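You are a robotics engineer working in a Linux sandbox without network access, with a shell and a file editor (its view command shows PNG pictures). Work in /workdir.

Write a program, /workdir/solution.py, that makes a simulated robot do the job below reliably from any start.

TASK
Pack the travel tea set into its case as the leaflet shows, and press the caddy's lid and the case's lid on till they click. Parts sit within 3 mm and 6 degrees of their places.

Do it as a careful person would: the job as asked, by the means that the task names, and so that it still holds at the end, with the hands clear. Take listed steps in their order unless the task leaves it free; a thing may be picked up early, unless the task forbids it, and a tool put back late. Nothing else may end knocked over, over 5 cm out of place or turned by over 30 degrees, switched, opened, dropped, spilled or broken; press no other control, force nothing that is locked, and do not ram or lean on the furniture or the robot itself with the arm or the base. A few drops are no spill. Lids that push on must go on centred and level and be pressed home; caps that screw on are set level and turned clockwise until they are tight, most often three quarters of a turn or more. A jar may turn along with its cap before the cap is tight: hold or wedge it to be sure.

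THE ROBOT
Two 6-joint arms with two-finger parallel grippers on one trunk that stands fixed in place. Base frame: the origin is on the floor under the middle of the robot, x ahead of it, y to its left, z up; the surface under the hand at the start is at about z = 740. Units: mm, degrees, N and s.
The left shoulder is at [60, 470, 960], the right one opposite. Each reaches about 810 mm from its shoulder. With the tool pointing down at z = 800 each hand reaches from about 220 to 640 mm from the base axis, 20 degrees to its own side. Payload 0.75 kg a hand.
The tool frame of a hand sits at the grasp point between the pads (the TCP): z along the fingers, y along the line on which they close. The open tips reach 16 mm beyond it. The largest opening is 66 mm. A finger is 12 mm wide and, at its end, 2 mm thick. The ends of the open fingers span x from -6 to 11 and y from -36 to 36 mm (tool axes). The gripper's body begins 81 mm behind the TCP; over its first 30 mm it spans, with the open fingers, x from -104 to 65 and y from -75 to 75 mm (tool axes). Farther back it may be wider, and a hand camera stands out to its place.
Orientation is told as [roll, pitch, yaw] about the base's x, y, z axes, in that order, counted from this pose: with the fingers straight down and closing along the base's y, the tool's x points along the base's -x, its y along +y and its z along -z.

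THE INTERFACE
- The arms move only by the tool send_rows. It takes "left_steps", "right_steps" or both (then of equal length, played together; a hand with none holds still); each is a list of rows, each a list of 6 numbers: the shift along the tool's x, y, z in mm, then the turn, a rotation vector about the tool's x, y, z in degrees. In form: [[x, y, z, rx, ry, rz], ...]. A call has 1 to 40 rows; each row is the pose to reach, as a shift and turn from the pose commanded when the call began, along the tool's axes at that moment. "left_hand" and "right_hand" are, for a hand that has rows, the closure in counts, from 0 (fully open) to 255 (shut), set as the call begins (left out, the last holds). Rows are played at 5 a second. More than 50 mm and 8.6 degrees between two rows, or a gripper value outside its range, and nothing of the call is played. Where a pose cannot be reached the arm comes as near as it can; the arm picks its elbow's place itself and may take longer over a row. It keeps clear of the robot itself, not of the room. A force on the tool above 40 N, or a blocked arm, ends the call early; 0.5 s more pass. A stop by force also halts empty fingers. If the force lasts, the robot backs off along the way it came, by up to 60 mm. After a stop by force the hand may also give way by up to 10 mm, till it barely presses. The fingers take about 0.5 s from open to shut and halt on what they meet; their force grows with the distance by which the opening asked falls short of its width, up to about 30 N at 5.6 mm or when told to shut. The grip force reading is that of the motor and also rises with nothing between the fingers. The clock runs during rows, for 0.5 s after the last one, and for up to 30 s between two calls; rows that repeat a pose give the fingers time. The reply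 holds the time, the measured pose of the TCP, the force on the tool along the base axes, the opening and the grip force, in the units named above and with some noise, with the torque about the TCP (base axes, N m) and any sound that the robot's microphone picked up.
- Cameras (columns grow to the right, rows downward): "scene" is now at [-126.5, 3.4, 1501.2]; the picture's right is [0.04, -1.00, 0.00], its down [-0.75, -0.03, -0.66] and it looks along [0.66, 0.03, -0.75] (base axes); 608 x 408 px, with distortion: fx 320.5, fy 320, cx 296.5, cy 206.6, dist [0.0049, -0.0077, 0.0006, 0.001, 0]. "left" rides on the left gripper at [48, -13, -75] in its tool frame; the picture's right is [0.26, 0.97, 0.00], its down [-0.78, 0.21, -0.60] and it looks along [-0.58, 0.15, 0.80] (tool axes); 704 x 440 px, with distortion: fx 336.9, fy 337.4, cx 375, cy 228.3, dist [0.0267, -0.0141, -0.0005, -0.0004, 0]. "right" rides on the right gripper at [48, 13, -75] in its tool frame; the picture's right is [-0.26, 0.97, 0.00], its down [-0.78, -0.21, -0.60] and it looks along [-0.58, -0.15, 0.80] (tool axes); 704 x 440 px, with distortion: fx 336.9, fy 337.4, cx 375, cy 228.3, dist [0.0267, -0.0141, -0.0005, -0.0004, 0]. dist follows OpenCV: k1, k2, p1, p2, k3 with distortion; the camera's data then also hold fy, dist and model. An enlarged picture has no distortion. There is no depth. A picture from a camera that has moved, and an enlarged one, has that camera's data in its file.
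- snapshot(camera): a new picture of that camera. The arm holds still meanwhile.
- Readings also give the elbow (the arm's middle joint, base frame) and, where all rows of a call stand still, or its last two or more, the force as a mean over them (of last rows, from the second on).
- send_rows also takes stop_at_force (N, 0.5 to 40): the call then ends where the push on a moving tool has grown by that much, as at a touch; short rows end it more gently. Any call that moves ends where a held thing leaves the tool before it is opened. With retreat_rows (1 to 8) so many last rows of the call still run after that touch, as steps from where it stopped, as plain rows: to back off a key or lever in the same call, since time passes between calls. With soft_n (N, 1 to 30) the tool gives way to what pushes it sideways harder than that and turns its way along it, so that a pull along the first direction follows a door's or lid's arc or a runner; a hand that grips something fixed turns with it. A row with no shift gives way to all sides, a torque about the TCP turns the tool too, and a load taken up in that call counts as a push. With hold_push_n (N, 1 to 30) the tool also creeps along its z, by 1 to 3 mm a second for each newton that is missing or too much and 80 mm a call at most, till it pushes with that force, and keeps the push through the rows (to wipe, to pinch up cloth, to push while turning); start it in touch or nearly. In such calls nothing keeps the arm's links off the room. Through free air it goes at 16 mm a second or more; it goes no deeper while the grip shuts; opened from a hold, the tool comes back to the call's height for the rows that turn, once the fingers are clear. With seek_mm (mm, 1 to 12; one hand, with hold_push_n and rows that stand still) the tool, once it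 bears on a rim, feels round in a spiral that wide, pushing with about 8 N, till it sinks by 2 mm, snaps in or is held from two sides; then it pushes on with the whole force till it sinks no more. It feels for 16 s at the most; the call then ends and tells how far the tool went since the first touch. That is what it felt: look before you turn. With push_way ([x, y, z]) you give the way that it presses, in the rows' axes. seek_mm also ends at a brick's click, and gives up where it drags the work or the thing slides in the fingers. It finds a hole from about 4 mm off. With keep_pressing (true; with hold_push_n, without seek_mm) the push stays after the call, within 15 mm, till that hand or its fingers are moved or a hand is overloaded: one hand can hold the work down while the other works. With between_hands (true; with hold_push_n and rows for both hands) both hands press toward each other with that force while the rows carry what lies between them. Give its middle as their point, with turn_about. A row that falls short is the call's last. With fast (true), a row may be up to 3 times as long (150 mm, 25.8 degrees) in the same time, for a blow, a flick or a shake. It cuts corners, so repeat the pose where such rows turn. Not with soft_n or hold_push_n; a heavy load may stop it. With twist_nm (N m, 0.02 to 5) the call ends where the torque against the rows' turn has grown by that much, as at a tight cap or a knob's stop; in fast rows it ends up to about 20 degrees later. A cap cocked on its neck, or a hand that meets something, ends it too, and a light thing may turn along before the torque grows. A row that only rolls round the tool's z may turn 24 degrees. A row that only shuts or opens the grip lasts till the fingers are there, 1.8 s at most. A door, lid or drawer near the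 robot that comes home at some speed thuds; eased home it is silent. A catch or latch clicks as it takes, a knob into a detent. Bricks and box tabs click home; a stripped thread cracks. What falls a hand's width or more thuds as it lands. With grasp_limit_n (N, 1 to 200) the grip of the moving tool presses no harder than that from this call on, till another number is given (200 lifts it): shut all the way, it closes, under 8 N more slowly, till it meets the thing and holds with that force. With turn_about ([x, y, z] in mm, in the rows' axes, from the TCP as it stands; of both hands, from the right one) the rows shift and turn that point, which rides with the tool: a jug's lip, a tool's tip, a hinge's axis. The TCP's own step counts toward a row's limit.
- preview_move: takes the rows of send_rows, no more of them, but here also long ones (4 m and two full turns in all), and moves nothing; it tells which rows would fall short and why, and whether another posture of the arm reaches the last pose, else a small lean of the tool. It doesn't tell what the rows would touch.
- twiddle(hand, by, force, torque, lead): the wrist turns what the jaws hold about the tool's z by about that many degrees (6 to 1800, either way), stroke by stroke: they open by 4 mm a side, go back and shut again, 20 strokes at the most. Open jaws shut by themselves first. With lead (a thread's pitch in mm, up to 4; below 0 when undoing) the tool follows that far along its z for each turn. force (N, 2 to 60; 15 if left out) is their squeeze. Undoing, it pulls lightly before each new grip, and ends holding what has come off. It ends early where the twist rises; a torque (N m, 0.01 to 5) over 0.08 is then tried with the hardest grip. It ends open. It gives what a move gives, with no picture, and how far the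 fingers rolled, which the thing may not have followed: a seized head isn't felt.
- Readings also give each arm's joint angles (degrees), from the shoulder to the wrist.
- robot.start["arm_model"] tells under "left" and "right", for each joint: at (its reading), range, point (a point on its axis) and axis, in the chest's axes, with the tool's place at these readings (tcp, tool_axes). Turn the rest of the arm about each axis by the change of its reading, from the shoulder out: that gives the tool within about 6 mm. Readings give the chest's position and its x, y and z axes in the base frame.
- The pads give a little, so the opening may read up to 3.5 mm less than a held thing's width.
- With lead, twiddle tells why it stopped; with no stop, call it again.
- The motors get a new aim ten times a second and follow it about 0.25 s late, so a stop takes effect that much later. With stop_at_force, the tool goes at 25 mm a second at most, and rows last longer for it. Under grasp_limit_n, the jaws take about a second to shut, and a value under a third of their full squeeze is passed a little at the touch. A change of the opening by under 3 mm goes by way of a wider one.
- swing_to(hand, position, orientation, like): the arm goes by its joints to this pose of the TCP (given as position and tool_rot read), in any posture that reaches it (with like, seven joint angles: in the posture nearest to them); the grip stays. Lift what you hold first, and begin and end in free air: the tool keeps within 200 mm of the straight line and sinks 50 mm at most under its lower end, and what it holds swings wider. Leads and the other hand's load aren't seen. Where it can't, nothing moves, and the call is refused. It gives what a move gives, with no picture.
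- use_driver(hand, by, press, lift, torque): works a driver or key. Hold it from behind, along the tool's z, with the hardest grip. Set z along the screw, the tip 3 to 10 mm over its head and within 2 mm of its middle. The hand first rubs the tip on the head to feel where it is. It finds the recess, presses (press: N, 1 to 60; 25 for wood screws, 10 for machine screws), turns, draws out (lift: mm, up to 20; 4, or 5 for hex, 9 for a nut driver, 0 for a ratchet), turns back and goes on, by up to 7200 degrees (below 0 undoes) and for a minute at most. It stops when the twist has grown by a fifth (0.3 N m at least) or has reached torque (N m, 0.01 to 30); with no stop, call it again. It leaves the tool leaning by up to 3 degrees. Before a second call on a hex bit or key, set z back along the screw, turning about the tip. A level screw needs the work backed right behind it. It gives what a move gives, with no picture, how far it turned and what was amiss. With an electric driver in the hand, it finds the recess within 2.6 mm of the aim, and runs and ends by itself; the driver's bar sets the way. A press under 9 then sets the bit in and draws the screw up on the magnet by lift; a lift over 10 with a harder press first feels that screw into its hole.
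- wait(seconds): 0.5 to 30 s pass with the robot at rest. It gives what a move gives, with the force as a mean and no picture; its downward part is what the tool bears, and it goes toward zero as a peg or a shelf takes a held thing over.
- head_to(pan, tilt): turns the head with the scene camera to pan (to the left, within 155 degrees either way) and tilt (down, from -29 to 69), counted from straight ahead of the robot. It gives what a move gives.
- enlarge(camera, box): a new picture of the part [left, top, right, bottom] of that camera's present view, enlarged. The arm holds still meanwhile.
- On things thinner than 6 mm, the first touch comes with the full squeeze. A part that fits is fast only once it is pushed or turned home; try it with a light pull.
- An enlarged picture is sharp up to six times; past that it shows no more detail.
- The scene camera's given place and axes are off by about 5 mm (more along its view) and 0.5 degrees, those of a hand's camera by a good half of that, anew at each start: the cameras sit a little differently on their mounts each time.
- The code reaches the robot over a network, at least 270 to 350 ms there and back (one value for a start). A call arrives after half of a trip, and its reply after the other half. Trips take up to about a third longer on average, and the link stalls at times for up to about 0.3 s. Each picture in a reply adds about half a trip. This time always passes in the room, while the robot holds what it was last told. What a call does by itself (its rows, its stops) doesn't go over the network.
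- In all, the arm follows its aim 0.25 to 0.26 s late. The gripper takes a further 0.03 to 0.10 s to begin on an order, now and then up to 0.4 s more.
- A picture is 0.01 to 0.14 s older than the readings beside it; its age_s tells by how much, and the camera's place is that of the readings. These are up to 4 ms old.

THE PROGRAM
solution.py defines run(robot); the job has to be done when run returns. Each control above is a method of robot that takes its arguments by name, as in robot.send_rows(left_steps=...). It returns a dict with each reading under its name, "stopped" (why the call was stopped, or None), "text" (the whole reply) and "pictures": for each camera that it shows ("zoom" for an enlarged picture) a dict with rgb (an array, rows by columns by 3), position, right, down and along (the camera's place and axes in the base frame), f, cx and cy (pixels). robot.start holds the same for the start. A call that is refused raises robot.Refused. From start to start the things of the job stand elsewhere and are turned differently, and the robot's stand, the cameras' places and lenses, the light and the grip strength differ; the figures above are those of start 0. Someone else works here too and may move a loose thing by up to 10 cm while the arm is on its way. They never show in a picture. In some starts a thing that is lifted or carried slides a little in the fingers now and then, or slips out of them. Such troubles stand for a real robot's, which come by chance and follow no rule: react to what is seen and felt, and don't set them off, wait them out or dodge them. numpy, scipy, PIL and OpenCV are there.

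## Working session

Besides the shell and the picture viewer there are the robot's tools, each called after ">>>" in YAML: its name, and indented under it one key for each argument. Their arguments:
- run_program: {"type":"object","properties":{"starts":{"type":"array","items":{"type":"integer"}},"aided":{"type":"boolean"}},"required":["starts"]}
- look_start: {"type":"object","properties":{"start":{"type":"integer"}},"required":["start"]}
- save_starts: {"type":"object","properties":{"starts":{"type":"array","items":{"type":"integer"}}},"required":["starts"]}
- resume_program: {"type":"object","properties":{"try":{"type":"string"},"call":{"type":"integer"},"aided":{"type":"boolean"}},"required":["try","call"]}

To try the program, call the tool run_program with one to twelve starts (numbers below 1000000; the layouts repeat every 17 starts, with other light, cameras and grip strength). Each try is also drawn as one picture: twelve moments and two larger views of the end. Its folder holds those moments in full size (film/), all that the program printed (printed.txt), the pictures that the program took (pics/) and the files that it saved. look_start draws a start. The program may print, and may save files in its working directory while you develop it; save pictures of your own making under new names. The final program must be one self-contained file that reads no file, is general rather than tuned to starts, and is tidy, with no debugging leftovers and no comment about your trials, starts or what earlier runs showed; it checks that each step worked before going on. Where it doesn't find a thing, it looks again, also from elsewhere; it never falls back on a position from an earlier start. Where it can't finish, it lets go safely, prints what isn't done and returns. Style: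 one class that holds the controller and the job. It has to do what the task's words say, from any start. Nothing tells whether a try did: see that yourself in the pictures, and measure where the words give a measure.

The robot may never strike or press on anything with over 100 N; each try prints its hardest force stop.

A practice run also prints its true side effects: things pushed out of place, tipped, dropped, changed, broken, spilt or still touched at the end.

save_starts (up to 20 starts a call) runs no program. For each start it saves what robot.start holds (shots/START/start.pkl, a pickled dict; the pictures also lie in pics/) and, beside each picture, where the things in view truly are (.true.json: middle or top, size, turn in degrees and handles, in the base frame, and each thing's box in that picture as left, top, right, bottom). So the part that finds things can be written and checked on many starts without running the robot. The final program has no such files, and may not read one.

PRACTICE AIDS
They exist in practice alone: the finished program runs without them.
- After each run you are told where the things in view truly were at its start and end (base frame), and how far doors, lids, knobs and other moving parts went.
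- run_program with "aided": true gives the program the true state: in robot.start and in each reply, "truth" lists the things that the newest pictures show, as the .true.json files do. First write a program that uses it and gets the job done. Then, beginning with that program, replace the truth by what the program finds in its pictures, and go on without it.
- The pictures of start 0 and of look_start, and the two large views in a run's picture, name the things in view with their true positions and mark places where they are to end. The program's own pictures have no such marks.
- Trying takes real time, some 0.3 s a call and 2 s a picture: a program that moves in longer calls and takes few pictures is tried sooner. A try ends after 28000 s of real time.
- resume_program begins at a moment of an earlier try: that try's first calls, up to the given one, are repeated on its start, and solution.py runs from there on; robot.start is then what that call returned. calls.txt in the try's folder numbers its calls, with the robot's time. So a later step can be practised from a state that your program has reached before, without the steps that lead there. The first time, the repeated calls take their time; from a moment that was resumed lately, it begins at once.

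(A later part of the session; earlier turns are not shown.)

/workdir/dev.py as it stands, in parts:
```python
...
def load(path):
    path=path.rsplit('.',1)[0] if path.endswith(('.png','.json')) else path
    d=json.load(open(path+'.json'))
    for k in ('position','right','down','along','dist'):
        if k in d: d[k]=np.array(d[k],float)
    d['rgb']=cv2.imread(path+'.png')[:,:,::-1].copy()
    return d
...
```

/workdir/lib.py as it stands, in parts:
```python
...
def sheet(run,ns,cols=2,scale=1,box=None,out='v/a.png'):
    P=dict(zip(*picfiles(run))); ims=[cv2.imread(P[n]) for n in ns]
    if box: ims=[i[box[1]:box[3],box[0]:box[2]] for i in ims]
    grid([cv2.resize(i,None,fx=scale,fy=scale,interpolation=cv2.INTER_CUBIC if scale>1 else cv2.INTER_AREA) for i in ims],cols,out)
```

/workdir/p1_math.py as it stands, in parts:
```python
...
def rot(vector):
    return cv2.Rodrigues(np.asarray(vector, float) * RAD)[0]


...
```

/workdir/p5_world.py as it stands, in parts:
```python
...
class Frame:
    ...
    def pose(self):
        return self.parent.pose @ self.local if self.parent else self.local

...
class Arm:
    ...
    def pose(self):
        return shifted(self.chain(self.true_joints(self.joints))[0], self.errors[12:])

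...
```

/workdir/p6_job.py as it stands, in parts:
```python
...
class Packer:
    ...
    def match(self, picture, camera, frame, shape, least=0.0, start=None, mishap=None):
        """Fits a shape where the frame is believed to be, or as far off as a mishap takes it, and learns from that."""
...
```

```bash
cd /workdir && cat > cl.py <<'E'
# python3 cl.py RUN a b : calls with readings
import sys,pickle,numpy as np
np.set_printoptions(suppress=True,precision=1,linewidth=200)
C=pickle.load(open(f'/workdir/runs/{sys.argv[1]}/calls.pkl','rb'))
for n,name,k,r,arms in C:
    if int(sys.argv[2])<=n<=int(sys.argv[3]):
        if name=='send_rows':
            s='left' if 'left_steps' in k else 'right'; R=np.array(k[s+'_steps'])
            print(n,s[0],len(R),'last',R[-1],k.get(s+'_hand',''),'pos',r[s+'_position'],'rot',r[s+'_tool_rot'],'F',r[s+'_wrist_force'],'w',r[s+'_gripper_width'],(r['stopped'] or '')[:40])
        else: print(n,name,k.get('camera',k.get('hand','')),*[(t['centre'],t['tilt']) for t in r.get('truth',[]) if len(sys.argv)>4 and t['name'].endswith(sys.argv[4])][:6])
E
python3 cl.py 023_start21 31 44 'teapot lid'; sed -n '/\[20 /,/\[70 /p' runs/023_start21/log.txt | cut -c1-200 | head -22
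```

```text
31 r 4 last [-0.4  0.3 13.6  0.   0.1  0. ]  pos [325.2, -5.2, 775.6] rot [-1.4, 4.5, 62.4] F [-1.4, -4.4, 0.8] w 36.1 
32 r 2 last [0. 0. 0. 0. 0. 0.] 255 pos [325.7, -4.7, 775.7] rot [-1.5, 4.3, 62.5] F [-0.5, -1.5, 1.7] w 16.2 
33 r 5 last [ -1.2  -1.1 -34.4   0.1  -0.9  -0. ]  pos [326.4, -3.4, 800.0] rot [-1.5, 4.3, 62.4] F [1.4, 1.1, -3.1] w 16.2 
34 snapshot right ([316.0, 5.0, 779.0], 1)
35 r 12 last [ 168.1 -125.1   29.2   -1.     1.6   18.3]  pos [365.8, -201.3, 825.4] rot [-1.3, 0.5, 43.7] F [-4.5, -3.2, -0.4] w 16.1 stopped in row 12 (right hand): the forc
36 r 11 last [-111.5  171.8   12.     0.6    1.6  -19. ]  pos [327.8, 0.7, 800.8] rot [-1.8, 3.2, 62.9] F [-0.3, -0.3, -1.1] w 15.7 
37 snapshot right ([317.0, 8.0, 784.0], 4)
38 r 5 last [-3.4 -0.1 15.   0.6 -6.1 -0.7]  pos [329.0, -2.3, 782.7] rot [-2.5, -2.3, 63.9] F [-2.3, -2.9, -3.2] w 15.7 
39 r 6 last [ 2.3  1.  10.4 -0.1  0.7 -0.1]  pos [328.6, -2.2, 776.9] rot [-2.3, -2.0, 63.8] F [-2.5, -3.0, 0.7] w 15.7 
40 r 2 last [ -5.5  -2.3 -11.    0.5  -1.1  -0.3] 155 pos [330.5, -2.3, 777.5] rot [-2.8, -2.1, 64.3] F [-1.4, -2.2, -3.2] w 26.0 
41 r 7 last [ 22.1  -3.4 -63.5   0.5  -0.2  -0.5]  pos [322.3, -22.3, 846.5] rot [-3.5, -3.3, 64.5] F [1.5, 3.9, -1.6] w 26.0 
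42 r 2 last [0. 0. 0. 0. 0. 0.] 0 pos [321.9, -23.3, 846.5] rot [-3.5, -3.0, 64.5] F [0.6, 2.1, -0.4] w 65.8 
43 snapshot right ([322.0, 11.0, 754.0], 0)
44 r 16 last [ 362.7 -217.3 -250.2   -0.9    9.5   62.1]  pos [340.2, -452.7, 1088.2] rot [-0.8, 3.7, 2.4] F [-2.6, 1.0, -3.4] w 65.8 
[20 49s]     identify 1 lost [] pitcher 0.67/144 [4.6 3.3 0.5] t0/0
[20 49s]   grasp teapot lid [320.   6.] right lean 0 cost 0
[22 58s]     see teapot lid 0.66/96 [5.8 1.3 0.1] t0/0
[24 60s]     see teapot lid 0.63/96 [5.6 0.9 0.1] t0/0
[32 72s]    width 16.2
[34 74s]     see teapot lid 0.56/73 [ 5.6 0.9 -0.3] t0/1
[35 78s]   STOPPED stopped in row 12 (right hand): the force on the tool passed its limit at 50 N (the readings are from after the stop); the commanded pose is now the measured one
[35 78s] setback: stopped in row 12 (right hand): the force on the tool passed its limit at 50 N (the readings are from after the stop); the commanded pose is now the measured one
[37 81s]   MOVED [-0.7  0.7 -5.8  5.3 -1.4  0. ] 0.3506095353736151 0.5641296497616349
[37 81s]     see teapot lid 0.56/72 [5.5 1.2 0.5] t4/4
[43 90s]     see teapot lid 0.67/96 [ 2.1 -1.9 0.1] t0/0
[52 96s]     identify 16 lost [] case 0.82/372 [1.6 1.6 0.1] t0/0 | strainer 0.81/148 [ 6.1 -1.3 0. ] t0/0
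[52 96s]   grasp teapot lid [325.   9.] right lean 0 cost 0
[54 110s]     see teapot lid 0.67/96 [ 3.1 -2.5 0.2] t0/0
[56 112s]     see teapot lid 0.64/96 [ 3.3 -2.5 0.1] t0/0
[66 127s]    width 16.3
[68 129s]     see teapot lid 0.55/74 [ 3.1 -2.8 -0.2] t0/0
[70 134s]     see teapot lid 0.53/74 [ 2.3 2.8 -0.1] t0/0
```

```bash
cd /workdir && python3 - <<'E'
from lib import *
C={c[0]:c for c in pickle.load(open('runs/023_start21/calls.pkl','rb'))}
c=C[35]; T=c[4][1][0]
print([ (T@pose(r[:3],rot(r[3:])))[:3,3].round().tolist() for r in np.array(c[2]['right_steps'])])
print({k:v for k,v in c[3].items() if k!='truth' and 'left' not in k})
print([(t['name'],t['centre']) for n in (34,37,43,51) for t in C[n][3].get('truth',[]) if 'pitcher' in t['name'] or 'case lid' in t['name']])
sheet('023_start21',[34,37],2,1)
E
ls runs/023_start21/film; sed -n '/^ *35/p' runs/023_start21/calls.txt | head -3 | cut -c1-400
```

```text
[[331.0, 4.0, 855.0], [330.0, 3.0, 877.0], [336.0, -34.0, 871.0], [342.0, -68.0, 868.0], [348.0, -103.0, 866.0], [353.0, -137.0, 864.0], [359.0, -172.0, 862.0], [364.0, -206.0, 861.0], [361.0, -208.0, 820.0], [361.0, -208.0, 795.0], [361.0, -208.0, 795.0], [363.0, -206.0, 802.0]]
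{'stopped': 'stopped in row 12 (right hand): the force on the tool passed its limit at 50 N (the readings are from after the stop); the commanded pose is now the measured one', 'text': "time: 78.0\nleft_position: [340.4, 449.9, 1064.1]\nleft_tool_rot: [0.2, 1.2, 0.1]\nleft_wrist_force: [3.1, 0.2, 2.3]\nleft_ft_torque: [-0.07, 0.16, -0.03]\nleft_gripper_width: 66.0\nleft_gripper_force: 0.1\nleft_joint angles: [4.2, -14.0, 0.0, 104.3, -0.1, 90.9, 4.2]\nleft_elbow: [45.6, 473.3, 1266.3]\nright_position: [365.8, -201.3, 825.4]\nright_tool_rot: [-1.3, 0.5, 43.7]\nright_wrist_force: [-4.5, -3.2, -0.4]\nright_ft_torque: [0.19, -0.11, 0.0]\nright_gripper_width: 16.1\nright_gripper_force: 29.8\nright_joint angles: [41.9, 23.4, 0.0, 105.1, -1.7, 52.0, -0.8]\nright_elbow: [189.2, -352.9, 1212.1]\nright joints allow a turn about the tool's z of: [170.0, -170.0]\nchest position: [0.0, 0.2, 960.0]\nchest axes: [[1.0, 0.0, 0.0], [0.0, 1.0, 0.0], [0.0, 0.0, 1.0]]\nhead pan, tilt: [0.0, 52.1]\nstops so far: 1, the hardest at 50 N\nstopped in row 12 (right hand): the force on the tool passed its limit at 50 N (the readings are from after the stop); the commanded pose is now the measured one", 'time': 78.0, 'right_position': [365.8, -201.3, 825.4], 'right_tool_rot': [-1.3, 0.5, 43.7], 'right_wrist_force': [-4.5, -3.2, -0.4], 'right_ft_torque': [0.19, -0.11, 0.0], 'right_gripper_width': 16.1, 'right_gripper_force': 29.8, 'right_joint angles': [41.9, 23.4, 0.0, 105.1, -1.7, 52.0, -0.8], 'right_elbow': [189.2, -352.9, 1212.1], "right joints allow a turn about the tool's z of": [170.0, -170.0], 'chest position': [0.0, 0.2, 960.0], 'chest axes': [[1.0, 0.0, 0.0], [0.0, 1.0, 0.0], [0.0, 0.0, 1.0]], 'head pan, tilt': [0.0, 52.1], 'stops so far': '1, the hardest at 50 N', 'stopped in row 12 (right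 hand)': 'the force on the tool passed its limit at 50 N (the readings are from after the stop); the commanded pose is now the measured one'}
[('glass pitcher', [344.0, -173.0, 767.0]), ('travel case lid', [574.0, -189.0, 786.0]), ('glass pitcher', [350.0, -168.0, 767.0]), ('travel case lid', [574.0, -189.0, 786.0]), ('glass pitcher', [350.0, -168.0, 767.0]), ('travel case lid', [574.0, -189.0, 786.0]), ('glass pitcher', [350.0, -168.0, 767.0]), ('travel case lid', [574.0, -189.0, 786.0])]
00_0s.png
01_58s.png
02_95s.png
03_143s.png
04_207s.png
05_291s.png
06_404s.png
07_556s.png
08_764s.png
09_892s.png
10_1043s.png
11_1173s.png
35 78.0 s send_rows
350 566.0 s send_rows
351 567.9 s send_rows
```

View /workdir/v/a.png

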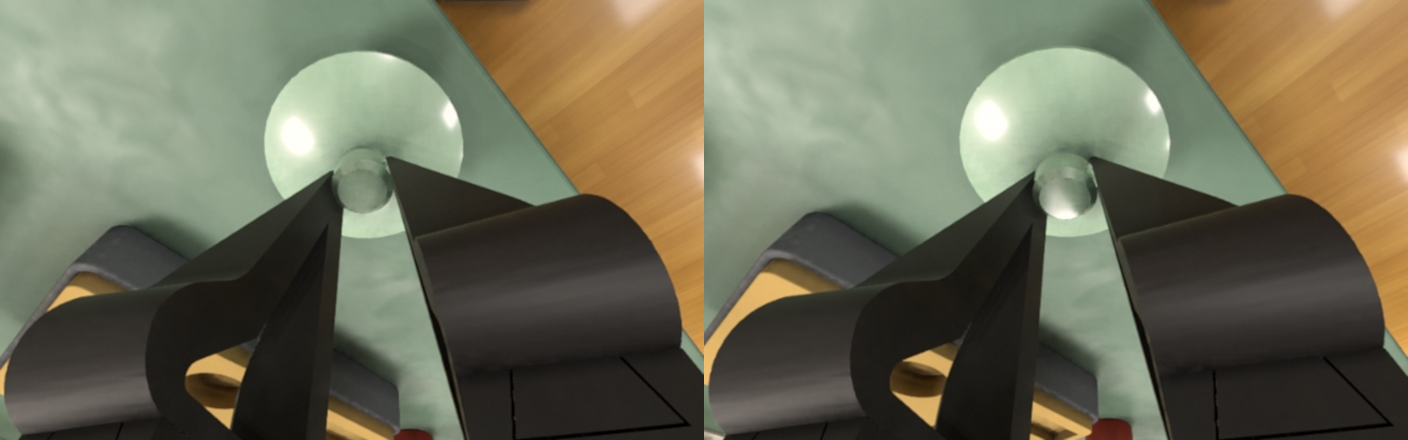

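```bash
cd /workdir && sed -n '/grasp pitcher/,/packed: pitcher/p' runs/023_start21/log.txt | cut -c1-170 | tail -32; python3 cl.py 023_start21 136 150 pitcher | cut -c1-170; echo; sed -n '/grasp caddy lid/,/setback: the caddy lid/p' runs/023_start21/log.txt | cut -c1-170 | head -24
```

```text
[118 211s]   grasp pitcher [ 352. -171.] right lean 5 cost 10
[122 220s]     see pitcher 0.65/129 [ 3. -2.8 0.4] t0/0
[124 222s]     see pitcher 0.58/124 [ 2.6 -3.2 0.4] t0/0
[132 235s]    width 2.6
[134 236s]     see pitcher 0.67/64 [ 2.3 -3.1 -0.1] t1/0
[136 241s]     see case 0.73/146 [ 1.2 -1.3 0. ] t0/0 | pitcher 0.64/63 [ 2.1 -0.2 -1. ] t3/4
[138 244s]     see case 0.70/119 [ 1.5 -0.9 -0. ] t0/0 | pitcher 0.60/63 [ 2.2 -0.2 -0.6] t3/4
[144 253s]   lower 20 [-0.1  1.8  3.3  2.9 -1.6 -0.1]
[145 255s]   lower 0.5 [ 0.5  3.9 12.6  3.1 -1.7  0.1]
[146 257s]   press 4 [-0.3 -0.4 -0.6 -0.3  0.1  0.1] [-6.2, -9.1, 9.3]
[147 257s]     see case 0.24/96 [-1.5 -6.9 -0. ] t0/0 | pitcher 0.29/61 [-0.8 -0.9 -9.1] t3/16
[147 257s] setback: the pitcher is not where it was
[149 262s]     see pitcher 0.66/64 [ 1.8 -3.1 0.3] t1/2
[155 271s]     see pitcher 0.66/127 [ 2. -1.7 0.4] t0/0
[164 276s]     identify 16 lost [] case 0.83/372 [ 0.5 -2.4 0.4] t0/0 | strainer 0.81/148 [ 3.3 -2.5 0. ] t0/0
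[164 276s]   grasp pitcher [ 353. -171.] right lean 15 cost 25
[166 289s]     see pitcher 0.67/139 [ 2. -2.5 0.4] t0/0
[168 291s]     see pitcher 0.62/126 [ 1.5 -3.  0.3] t0/0
[175 302s]    width 2.6
[177 304s]     see pitcher 0.59/60 [ 1.4 -4.4 -0.3] t2/1
[179 308s]     see case 0.71/152 [ 0.9 -2.2 0.4] t0/0 | pitcher 0.59/60 [ 2.2 -1.5 -1. ] t0/1
[181 311s]     see case 0.67/125 [ 1.2 -1.8 0.3] t0/0 | pitcher 0.53/60 [ 1.4 -1.2 -0.7] t1/1
[189 322s]   lower 20 [-0.1 -0.8 -4.5 -0.4  0.2  0.2]
[190 324s]   lower 0.5 [-0.2 -0.1 -1.5  0.1 -0.  -0. ]
[191 324s]     see case 0.65/88 [ 1.2 -2.2 0. ] t0/0 | pitcher 0.54/60 [ 1.3 -1.3 -1. ] t1/1
[191 324s]   sits pitcher [ 0.7 -0.6 -0.4] 0.6
[195 330s]     see case 0.72/168 [ 0.9 -2.3 0.2] t0/0 | pitcher 0.60/141 [ 0.5 -1.5 0.6] t1/0
[195 330s]   sits pitcher [-0.5 -0.7  0. ] 0.9
[195 330s] packed: pitcher
136 snapshot right ([404.0, 53.0, 846.0], 4)
137 r 6 last [-23.3  -6.   32.9   1.4   0.8   1.2]  pos [366.9, 37.9, 838.1] rot [0.0, -3.7, 137.0] F [-6.8, -11.9, -2.6] w 2.4 
138 snapshot right ([387.0, 72.0, 813.0], 4)
139 r 3 last [-0.  -0.5  4.   0.   0.1 -0.1]  pos [368.5, 40.4, 841.7] rot [-0.5, -3.8, 137.1] F [-9.5, -15.0, -0.9] w 2.4 
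140 r 3 last [ 0.3 -1.3 -7.8  0.6 -0.1  0.1]  pos [368.8, 38.8, 837.3] rot [-0.5, -3.6, 137.0] F [6.2, 10.6, -0.8] w 2.4 
141 r 3 last [ 0.1  2.   8.4 -0.8  0.1 -0. ]  pos [367.7, 38.4, 833.1] rot [0.0, -3.7, 137.0] F [0.8, 1.6, -0.3] w 2.4 
142 r 3 last [-0.8 -1.7 -8.8  0.8 -0.1 -0. ]  pos [367.2, 38.9, 834.1] rot [-0.1, -3.7, 137.0] F [9.8, 14.9, -1.4] w 2.4 
143 r 3 last [ 0.7 -0.2 -0.3  0.  -0.   0. ]  pos [367.8, 38.8, 834.6] rot [-0.1, -3.7, 136.9] F [-3.2, -4.4, -4.2] w 2.4 
144 r 4 last [ 1.1  1.5 20.3 -1.   0.2 -0. ]  pos [367.8, 40.4, 826.4] rot [-0.1, -3.8, 136.9] F [0.8, 2.3, 4.3] w 2.4 
145 r 6 last [ 1.4  0.8 20.3 -0.5  0.1 -0. ]  pos [368.3, 42.4, 816.2] rot [-0.4, -3.9, 137.2] F [-4.7, -5.1, 9.1] w 4.1 
146 r 4 last [ 0.3  3.3  8.2 -1.2  0.3 -0. ]  pos [368.1, 42.1, 815.7] rot [-0.2, -3.8, 137.2] F [-6.2, -9.1, 9.3] w 4.3 
147 snapshot right ([391.0, 77.0, 799.0], 16)
148 r 20 last [106.2 161.  -18.2   6.    2.7  89.4]  pos [336.4, -151.0, 815.3] rot [-2.1, -1.0, 47.5] F [3.3, 3.5, 0.4] w 2.3 
149 snapshot right ([352.0, -166.0, 788.0], 2)
150 r 4 last [ 0.   0.3 16.9 -0.3  0.6 -0.2]  pos [335.8, -151.6, 797.2] rot [-1.7, -0.3, 47.8] F [2.2, 2.3, -0.7] w 2.3 

[511 804s]   grasp caddy lid [525. 520.] left lean 5 cost 6
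[513 809s]     see caddy lid 0.73/184 [-0.6 1.2 0.2] t0/0
[515 812s]     see caddy lid 0.69/180 [-1.1 1.  0.4] t0/0
[522 824s]    width 44.3
[524 825s]     see caddy lid 0.71/160 [-1.2 1.8 0.9] t1/0
[526 831s]     see caddy none | case 0.74/118 [ 1.2 -1.5 0.9] t0/0 | caddy lid 0.72/160 [ 1.6 -1.1 1.2] t1/0
[528 834s]     see case 0.73/93 [ 1.3 -1.6 0.9] t0/0 | caddy 0.52/40 [ 2.4 -1.4 -0.2] t2/0 | caddy lid 0.68/160 [ 2.2 -1.4 1.5] t0/0
[536 845s]   lower 0 [ 1.1 -1.5  4.4 -0.4 -0.1  0.1]
[537 847s]   press 4 [-0.6  0.5 -3.7  0.3  0.5  0. ] [-5.1, 10.5, 7.4]
[538 847s]     see case 0.74/91 [ 1.2 -1.2 1. ] t0/0 | caddy 0.55/33 [ 2.4 -1.7 0. ] t2/2 | caddy lid 0.71/143 [ 2. -1.5 1. ] t6/6
[538 847s]   sits caddy lid [-1.  -0.3  0.8] 5.7
[540 849s]     see case 0.70/84 [ 1.2 -1.4 1. ] t0/0 | caddy 0.41/60 [ 2.8 -2.5 -0.1] t2/0 | caddy lid 0.73/145 [ 1.4 -1.5 0.9] t0/1
[544 856s]   lower 0 [ 1.6 -1.9  6.4 -0.5 -0.3 -0.1]
[545 858s]   press 4 [ 0.3  0.4 -0.3 -0.2  0.4  0.2] [0.6, 0.0, 10.8]
[546 858s]     see case 0.71/81 [ 1.1 -1.9 1. ] t0/0 | caddy 0.49/56 [ 2.4 -2.7 -0.1] t2/0 | caddy lid 0.73/142 [ 2. -1.7 1.4] t3/3
[546 858s]   sits caddy lid [ 2.4 -1.8  6.2] 3.1
[548 860s]     see case 0.72/82 [ 1.1 -1.4 0.8] t0/0 | caddy 0.51/45 [ 2.5 -2.2 -0.2] t2/0 | caddy lid 0.73/145 [ 1.8 -1.5 1.4] t3/2
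[556 872s]   lower 0 [ 1.  -1.5  6.  -0.3 -0.1 -0.1]
[557 873s]   press 4 [-0.  -0.  -1.3  0.   0.5  0.2] [0.4, 0.8, 10.8]
[558 873s]     see case 0.73/77 [ 1. -1.6 0.8] t0/0 | caddy 0.45/46 [ 2.3 -1.7 -0.2] t2/0 | caddy lid 0.68/144 [ 1.6 -2.  0.6] t6/6
[558 873s]   sits caddy lid [ 1.6 -0.9  4.7] 5.8
[560 876s]     see case 0.73/81 [ 1.1 -1.7 0.8] t0/0 | caddy 0.50/44 [ 2.8 -1.8 0.1] t2/0 | caddy lid 0.73/143 [ 2. -2.  0.7] t4/3
[565 884s]   lower 0 [ 1.6 -2.2  7.1 -0.6 -0.2 -0.1]
[566 885s]   press 4 [-0.3  0.8 -0.9 -0.   0.7  0. ] [-2.3, 8.0, 10.5]
```

```bash
cd /workdir && cat > rs.py <<'E'
# python3 rs.py RUNPREFIX : retries and notable events for each try
import sys,glob,re
for f in sorted(glob.glob(f'/workdir/runs/{sys.argv[1]}*/log.txt')):
    out=[]; n=0; kind=None
    for l in open(f):
        c=re.match(r'\[(\d+)',l); c=c and c[1]
        if ' grasp ' in l: n=0; kind=re.search(r'grasp (.*?) \[',l)[1]
        if ' sits ' in l:
            n+=1
            if n==3: out.append(f'{c}:RETRY {kind}')
        if 'MOVED' in l:
            v=[float(x) for x in re.search(r'MOVED \[(.*?)\]',l)[1].split()]; out.append(f'{c}:mv {kind} {sum(x*x for x in v[:3])**.5:.0f}mm {sum(x*x for x in v[3:])**.5:.0f}d')
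        if 'setback' in l: out.append(f'{c}:SB')
        if 'Traceback' in l or 'giving' in l: out.append('FAILED')
    print(f.split('/')[-2][4:],' | '.join(out))
E
python3 rs.py 023; echo; grep -h -A6 "caddy lid 0.*" runs/023_start*/log.txt | grep "lower 0 " | cut -c1-60 | head -30
```

```text
start19 145:SB | 434:mv cup 4mm 5d
start21 35:SB | 37:mv teapot lid 6mm 5d | 147:SB | 558:RETRY caddy lid | 591:SB
start22 
start23 221:SB | 229:mv cup 18mm 0d | 256:mv cup 6mm 12d
start24 140:SB | 295:SB | 303:SB | 354:SB
start26 429:RETRY cup
start27 33:mv cup 3mm 5d | 337:SB
start28 183:mv strainer 4mm 2d | 240:mv cup 3mm 3d | 273:RETRY cup
start29 120:SB | 509:mv persimmon 5mm 2d | 539:RETRY persimmon | 571:SB | 627:SB
start30 321:mv cup 4mm 7d | 429:mv caddy lid 2mm 9d | 429:RETRY caddy lid
start31 32:SB | 108:SB | 265:SB | 273:SB | 301:SB | 309:SB | 415:mv cup 5mm 5d
start32 160:mv teapot 4mm 4d

[505 841s]   lower 0 [ 0.2 -0.7  0.6 -0.2  0.1 -0.1]
[536 845s]   lower 0 [ 1.1 -1.5  4.4 -0.4 -0.1  0.1]
[544 856s]   lower 0 [ 1.6 -1.9  6.4 -0.5 -0.3 -0.1]
[556 872s]   lower 0 [ 1.  -1.5  6.  -0.3 -0.1 -0.1]
[565 884s]   lower 0 [ 1.6 -2.2  7.1 -0.6 -0.2 -0.1]
[577 899s]   lower 0 [ 1.  -2.2  6.3 -0.6 -0.4 -0.1]
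[589 915s]   lower 0 [ 0.4 -1.8  7.1 -0.7 -0.2  0.2]
[627 975s]   lower 0 [-0.5 -0.3  0.3 -0.   0.1 -0.2]
[484 779s]   lower 0 [ 0.1 -0.   3.4 -0.2 -0.2 -0. ]
[469 795s]   lower 0 [ 1.  -0.   3.8 -0.1 -0.  -0. ]
[555 938s]   lower 0 [-0.  -0.6  1.5 -0.2 -0.1 -0.2]
[475 790s]   lower 0 [ 0.3 -0.9  0.4 -0.2 -0.   0. ]
[472 770s]   lower 0 [ 0.1  0.   4.3 -0.3 -0.2  0.2]
[458 761s]   lower 0 [ 0.1  0.1  0.2  0.  -0.1 -0. ]
[457 725s]   lower 0 [ 0.3 -0.5  0.4 -0.  -0.  -0. ]
[412 675s]   lower 0 [ 0.8 -0.5  2.1  0.  -0.   0.1]
[422 688s]   lower 0 [ 0.5 -1.   2.5 -0.1 -0.   0.1]
[427 694s]   lower 0 [ 1.8 -1.4  5.  -0.3 -0.3 -0. ]
[439 710s]   lower 0 [ 0.6 -0.4 -0.1 -0.   0.1  0.2]
[529 873s]   lower 0 [-0.8  0.5  0.2  0.3  0.2 -0.1]
[459 728s]   lower 0 [-0.3  0.2  1.2 -0.1 -0.1  0.1]
```

```bash
cd /workdir; wc -l p*.py; ls
```

```text
  110 p1_math.py
  165 p2_shapes.py
   93 p3_models.py
  246 p4_vision.py
  250 p5_world.py
  677 p6_job.py
 1541 total
__pycache__
bak4
base.py
build.sh
calib.py
cl.py
dev.py
devwrap.py
dry.py
dryall.sh
e0.py
e1.py
e2.py
e3.py
e3b.py
e4.py
ed.py
exp.py
fake.py
fits004.pkl
fr.py
kin.py
lib.py
mont.py
moves.pkl
o.txt
old_p6.txt
p1_math.py
p2_shapes.py
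p3_models.py
p4_vision.py
p5_world.py
p6_job.py
pics
res.py
rs.py
runs
shots
show.py
slides.py
solution.py
start0
state.tmp
t1.py
t10.py
t11.py
t12.py
t13.py
t14.py
t2.py
t3.py
t4.py
t5.py
t6.py
t7.py
t8.py
t9.py
v
```

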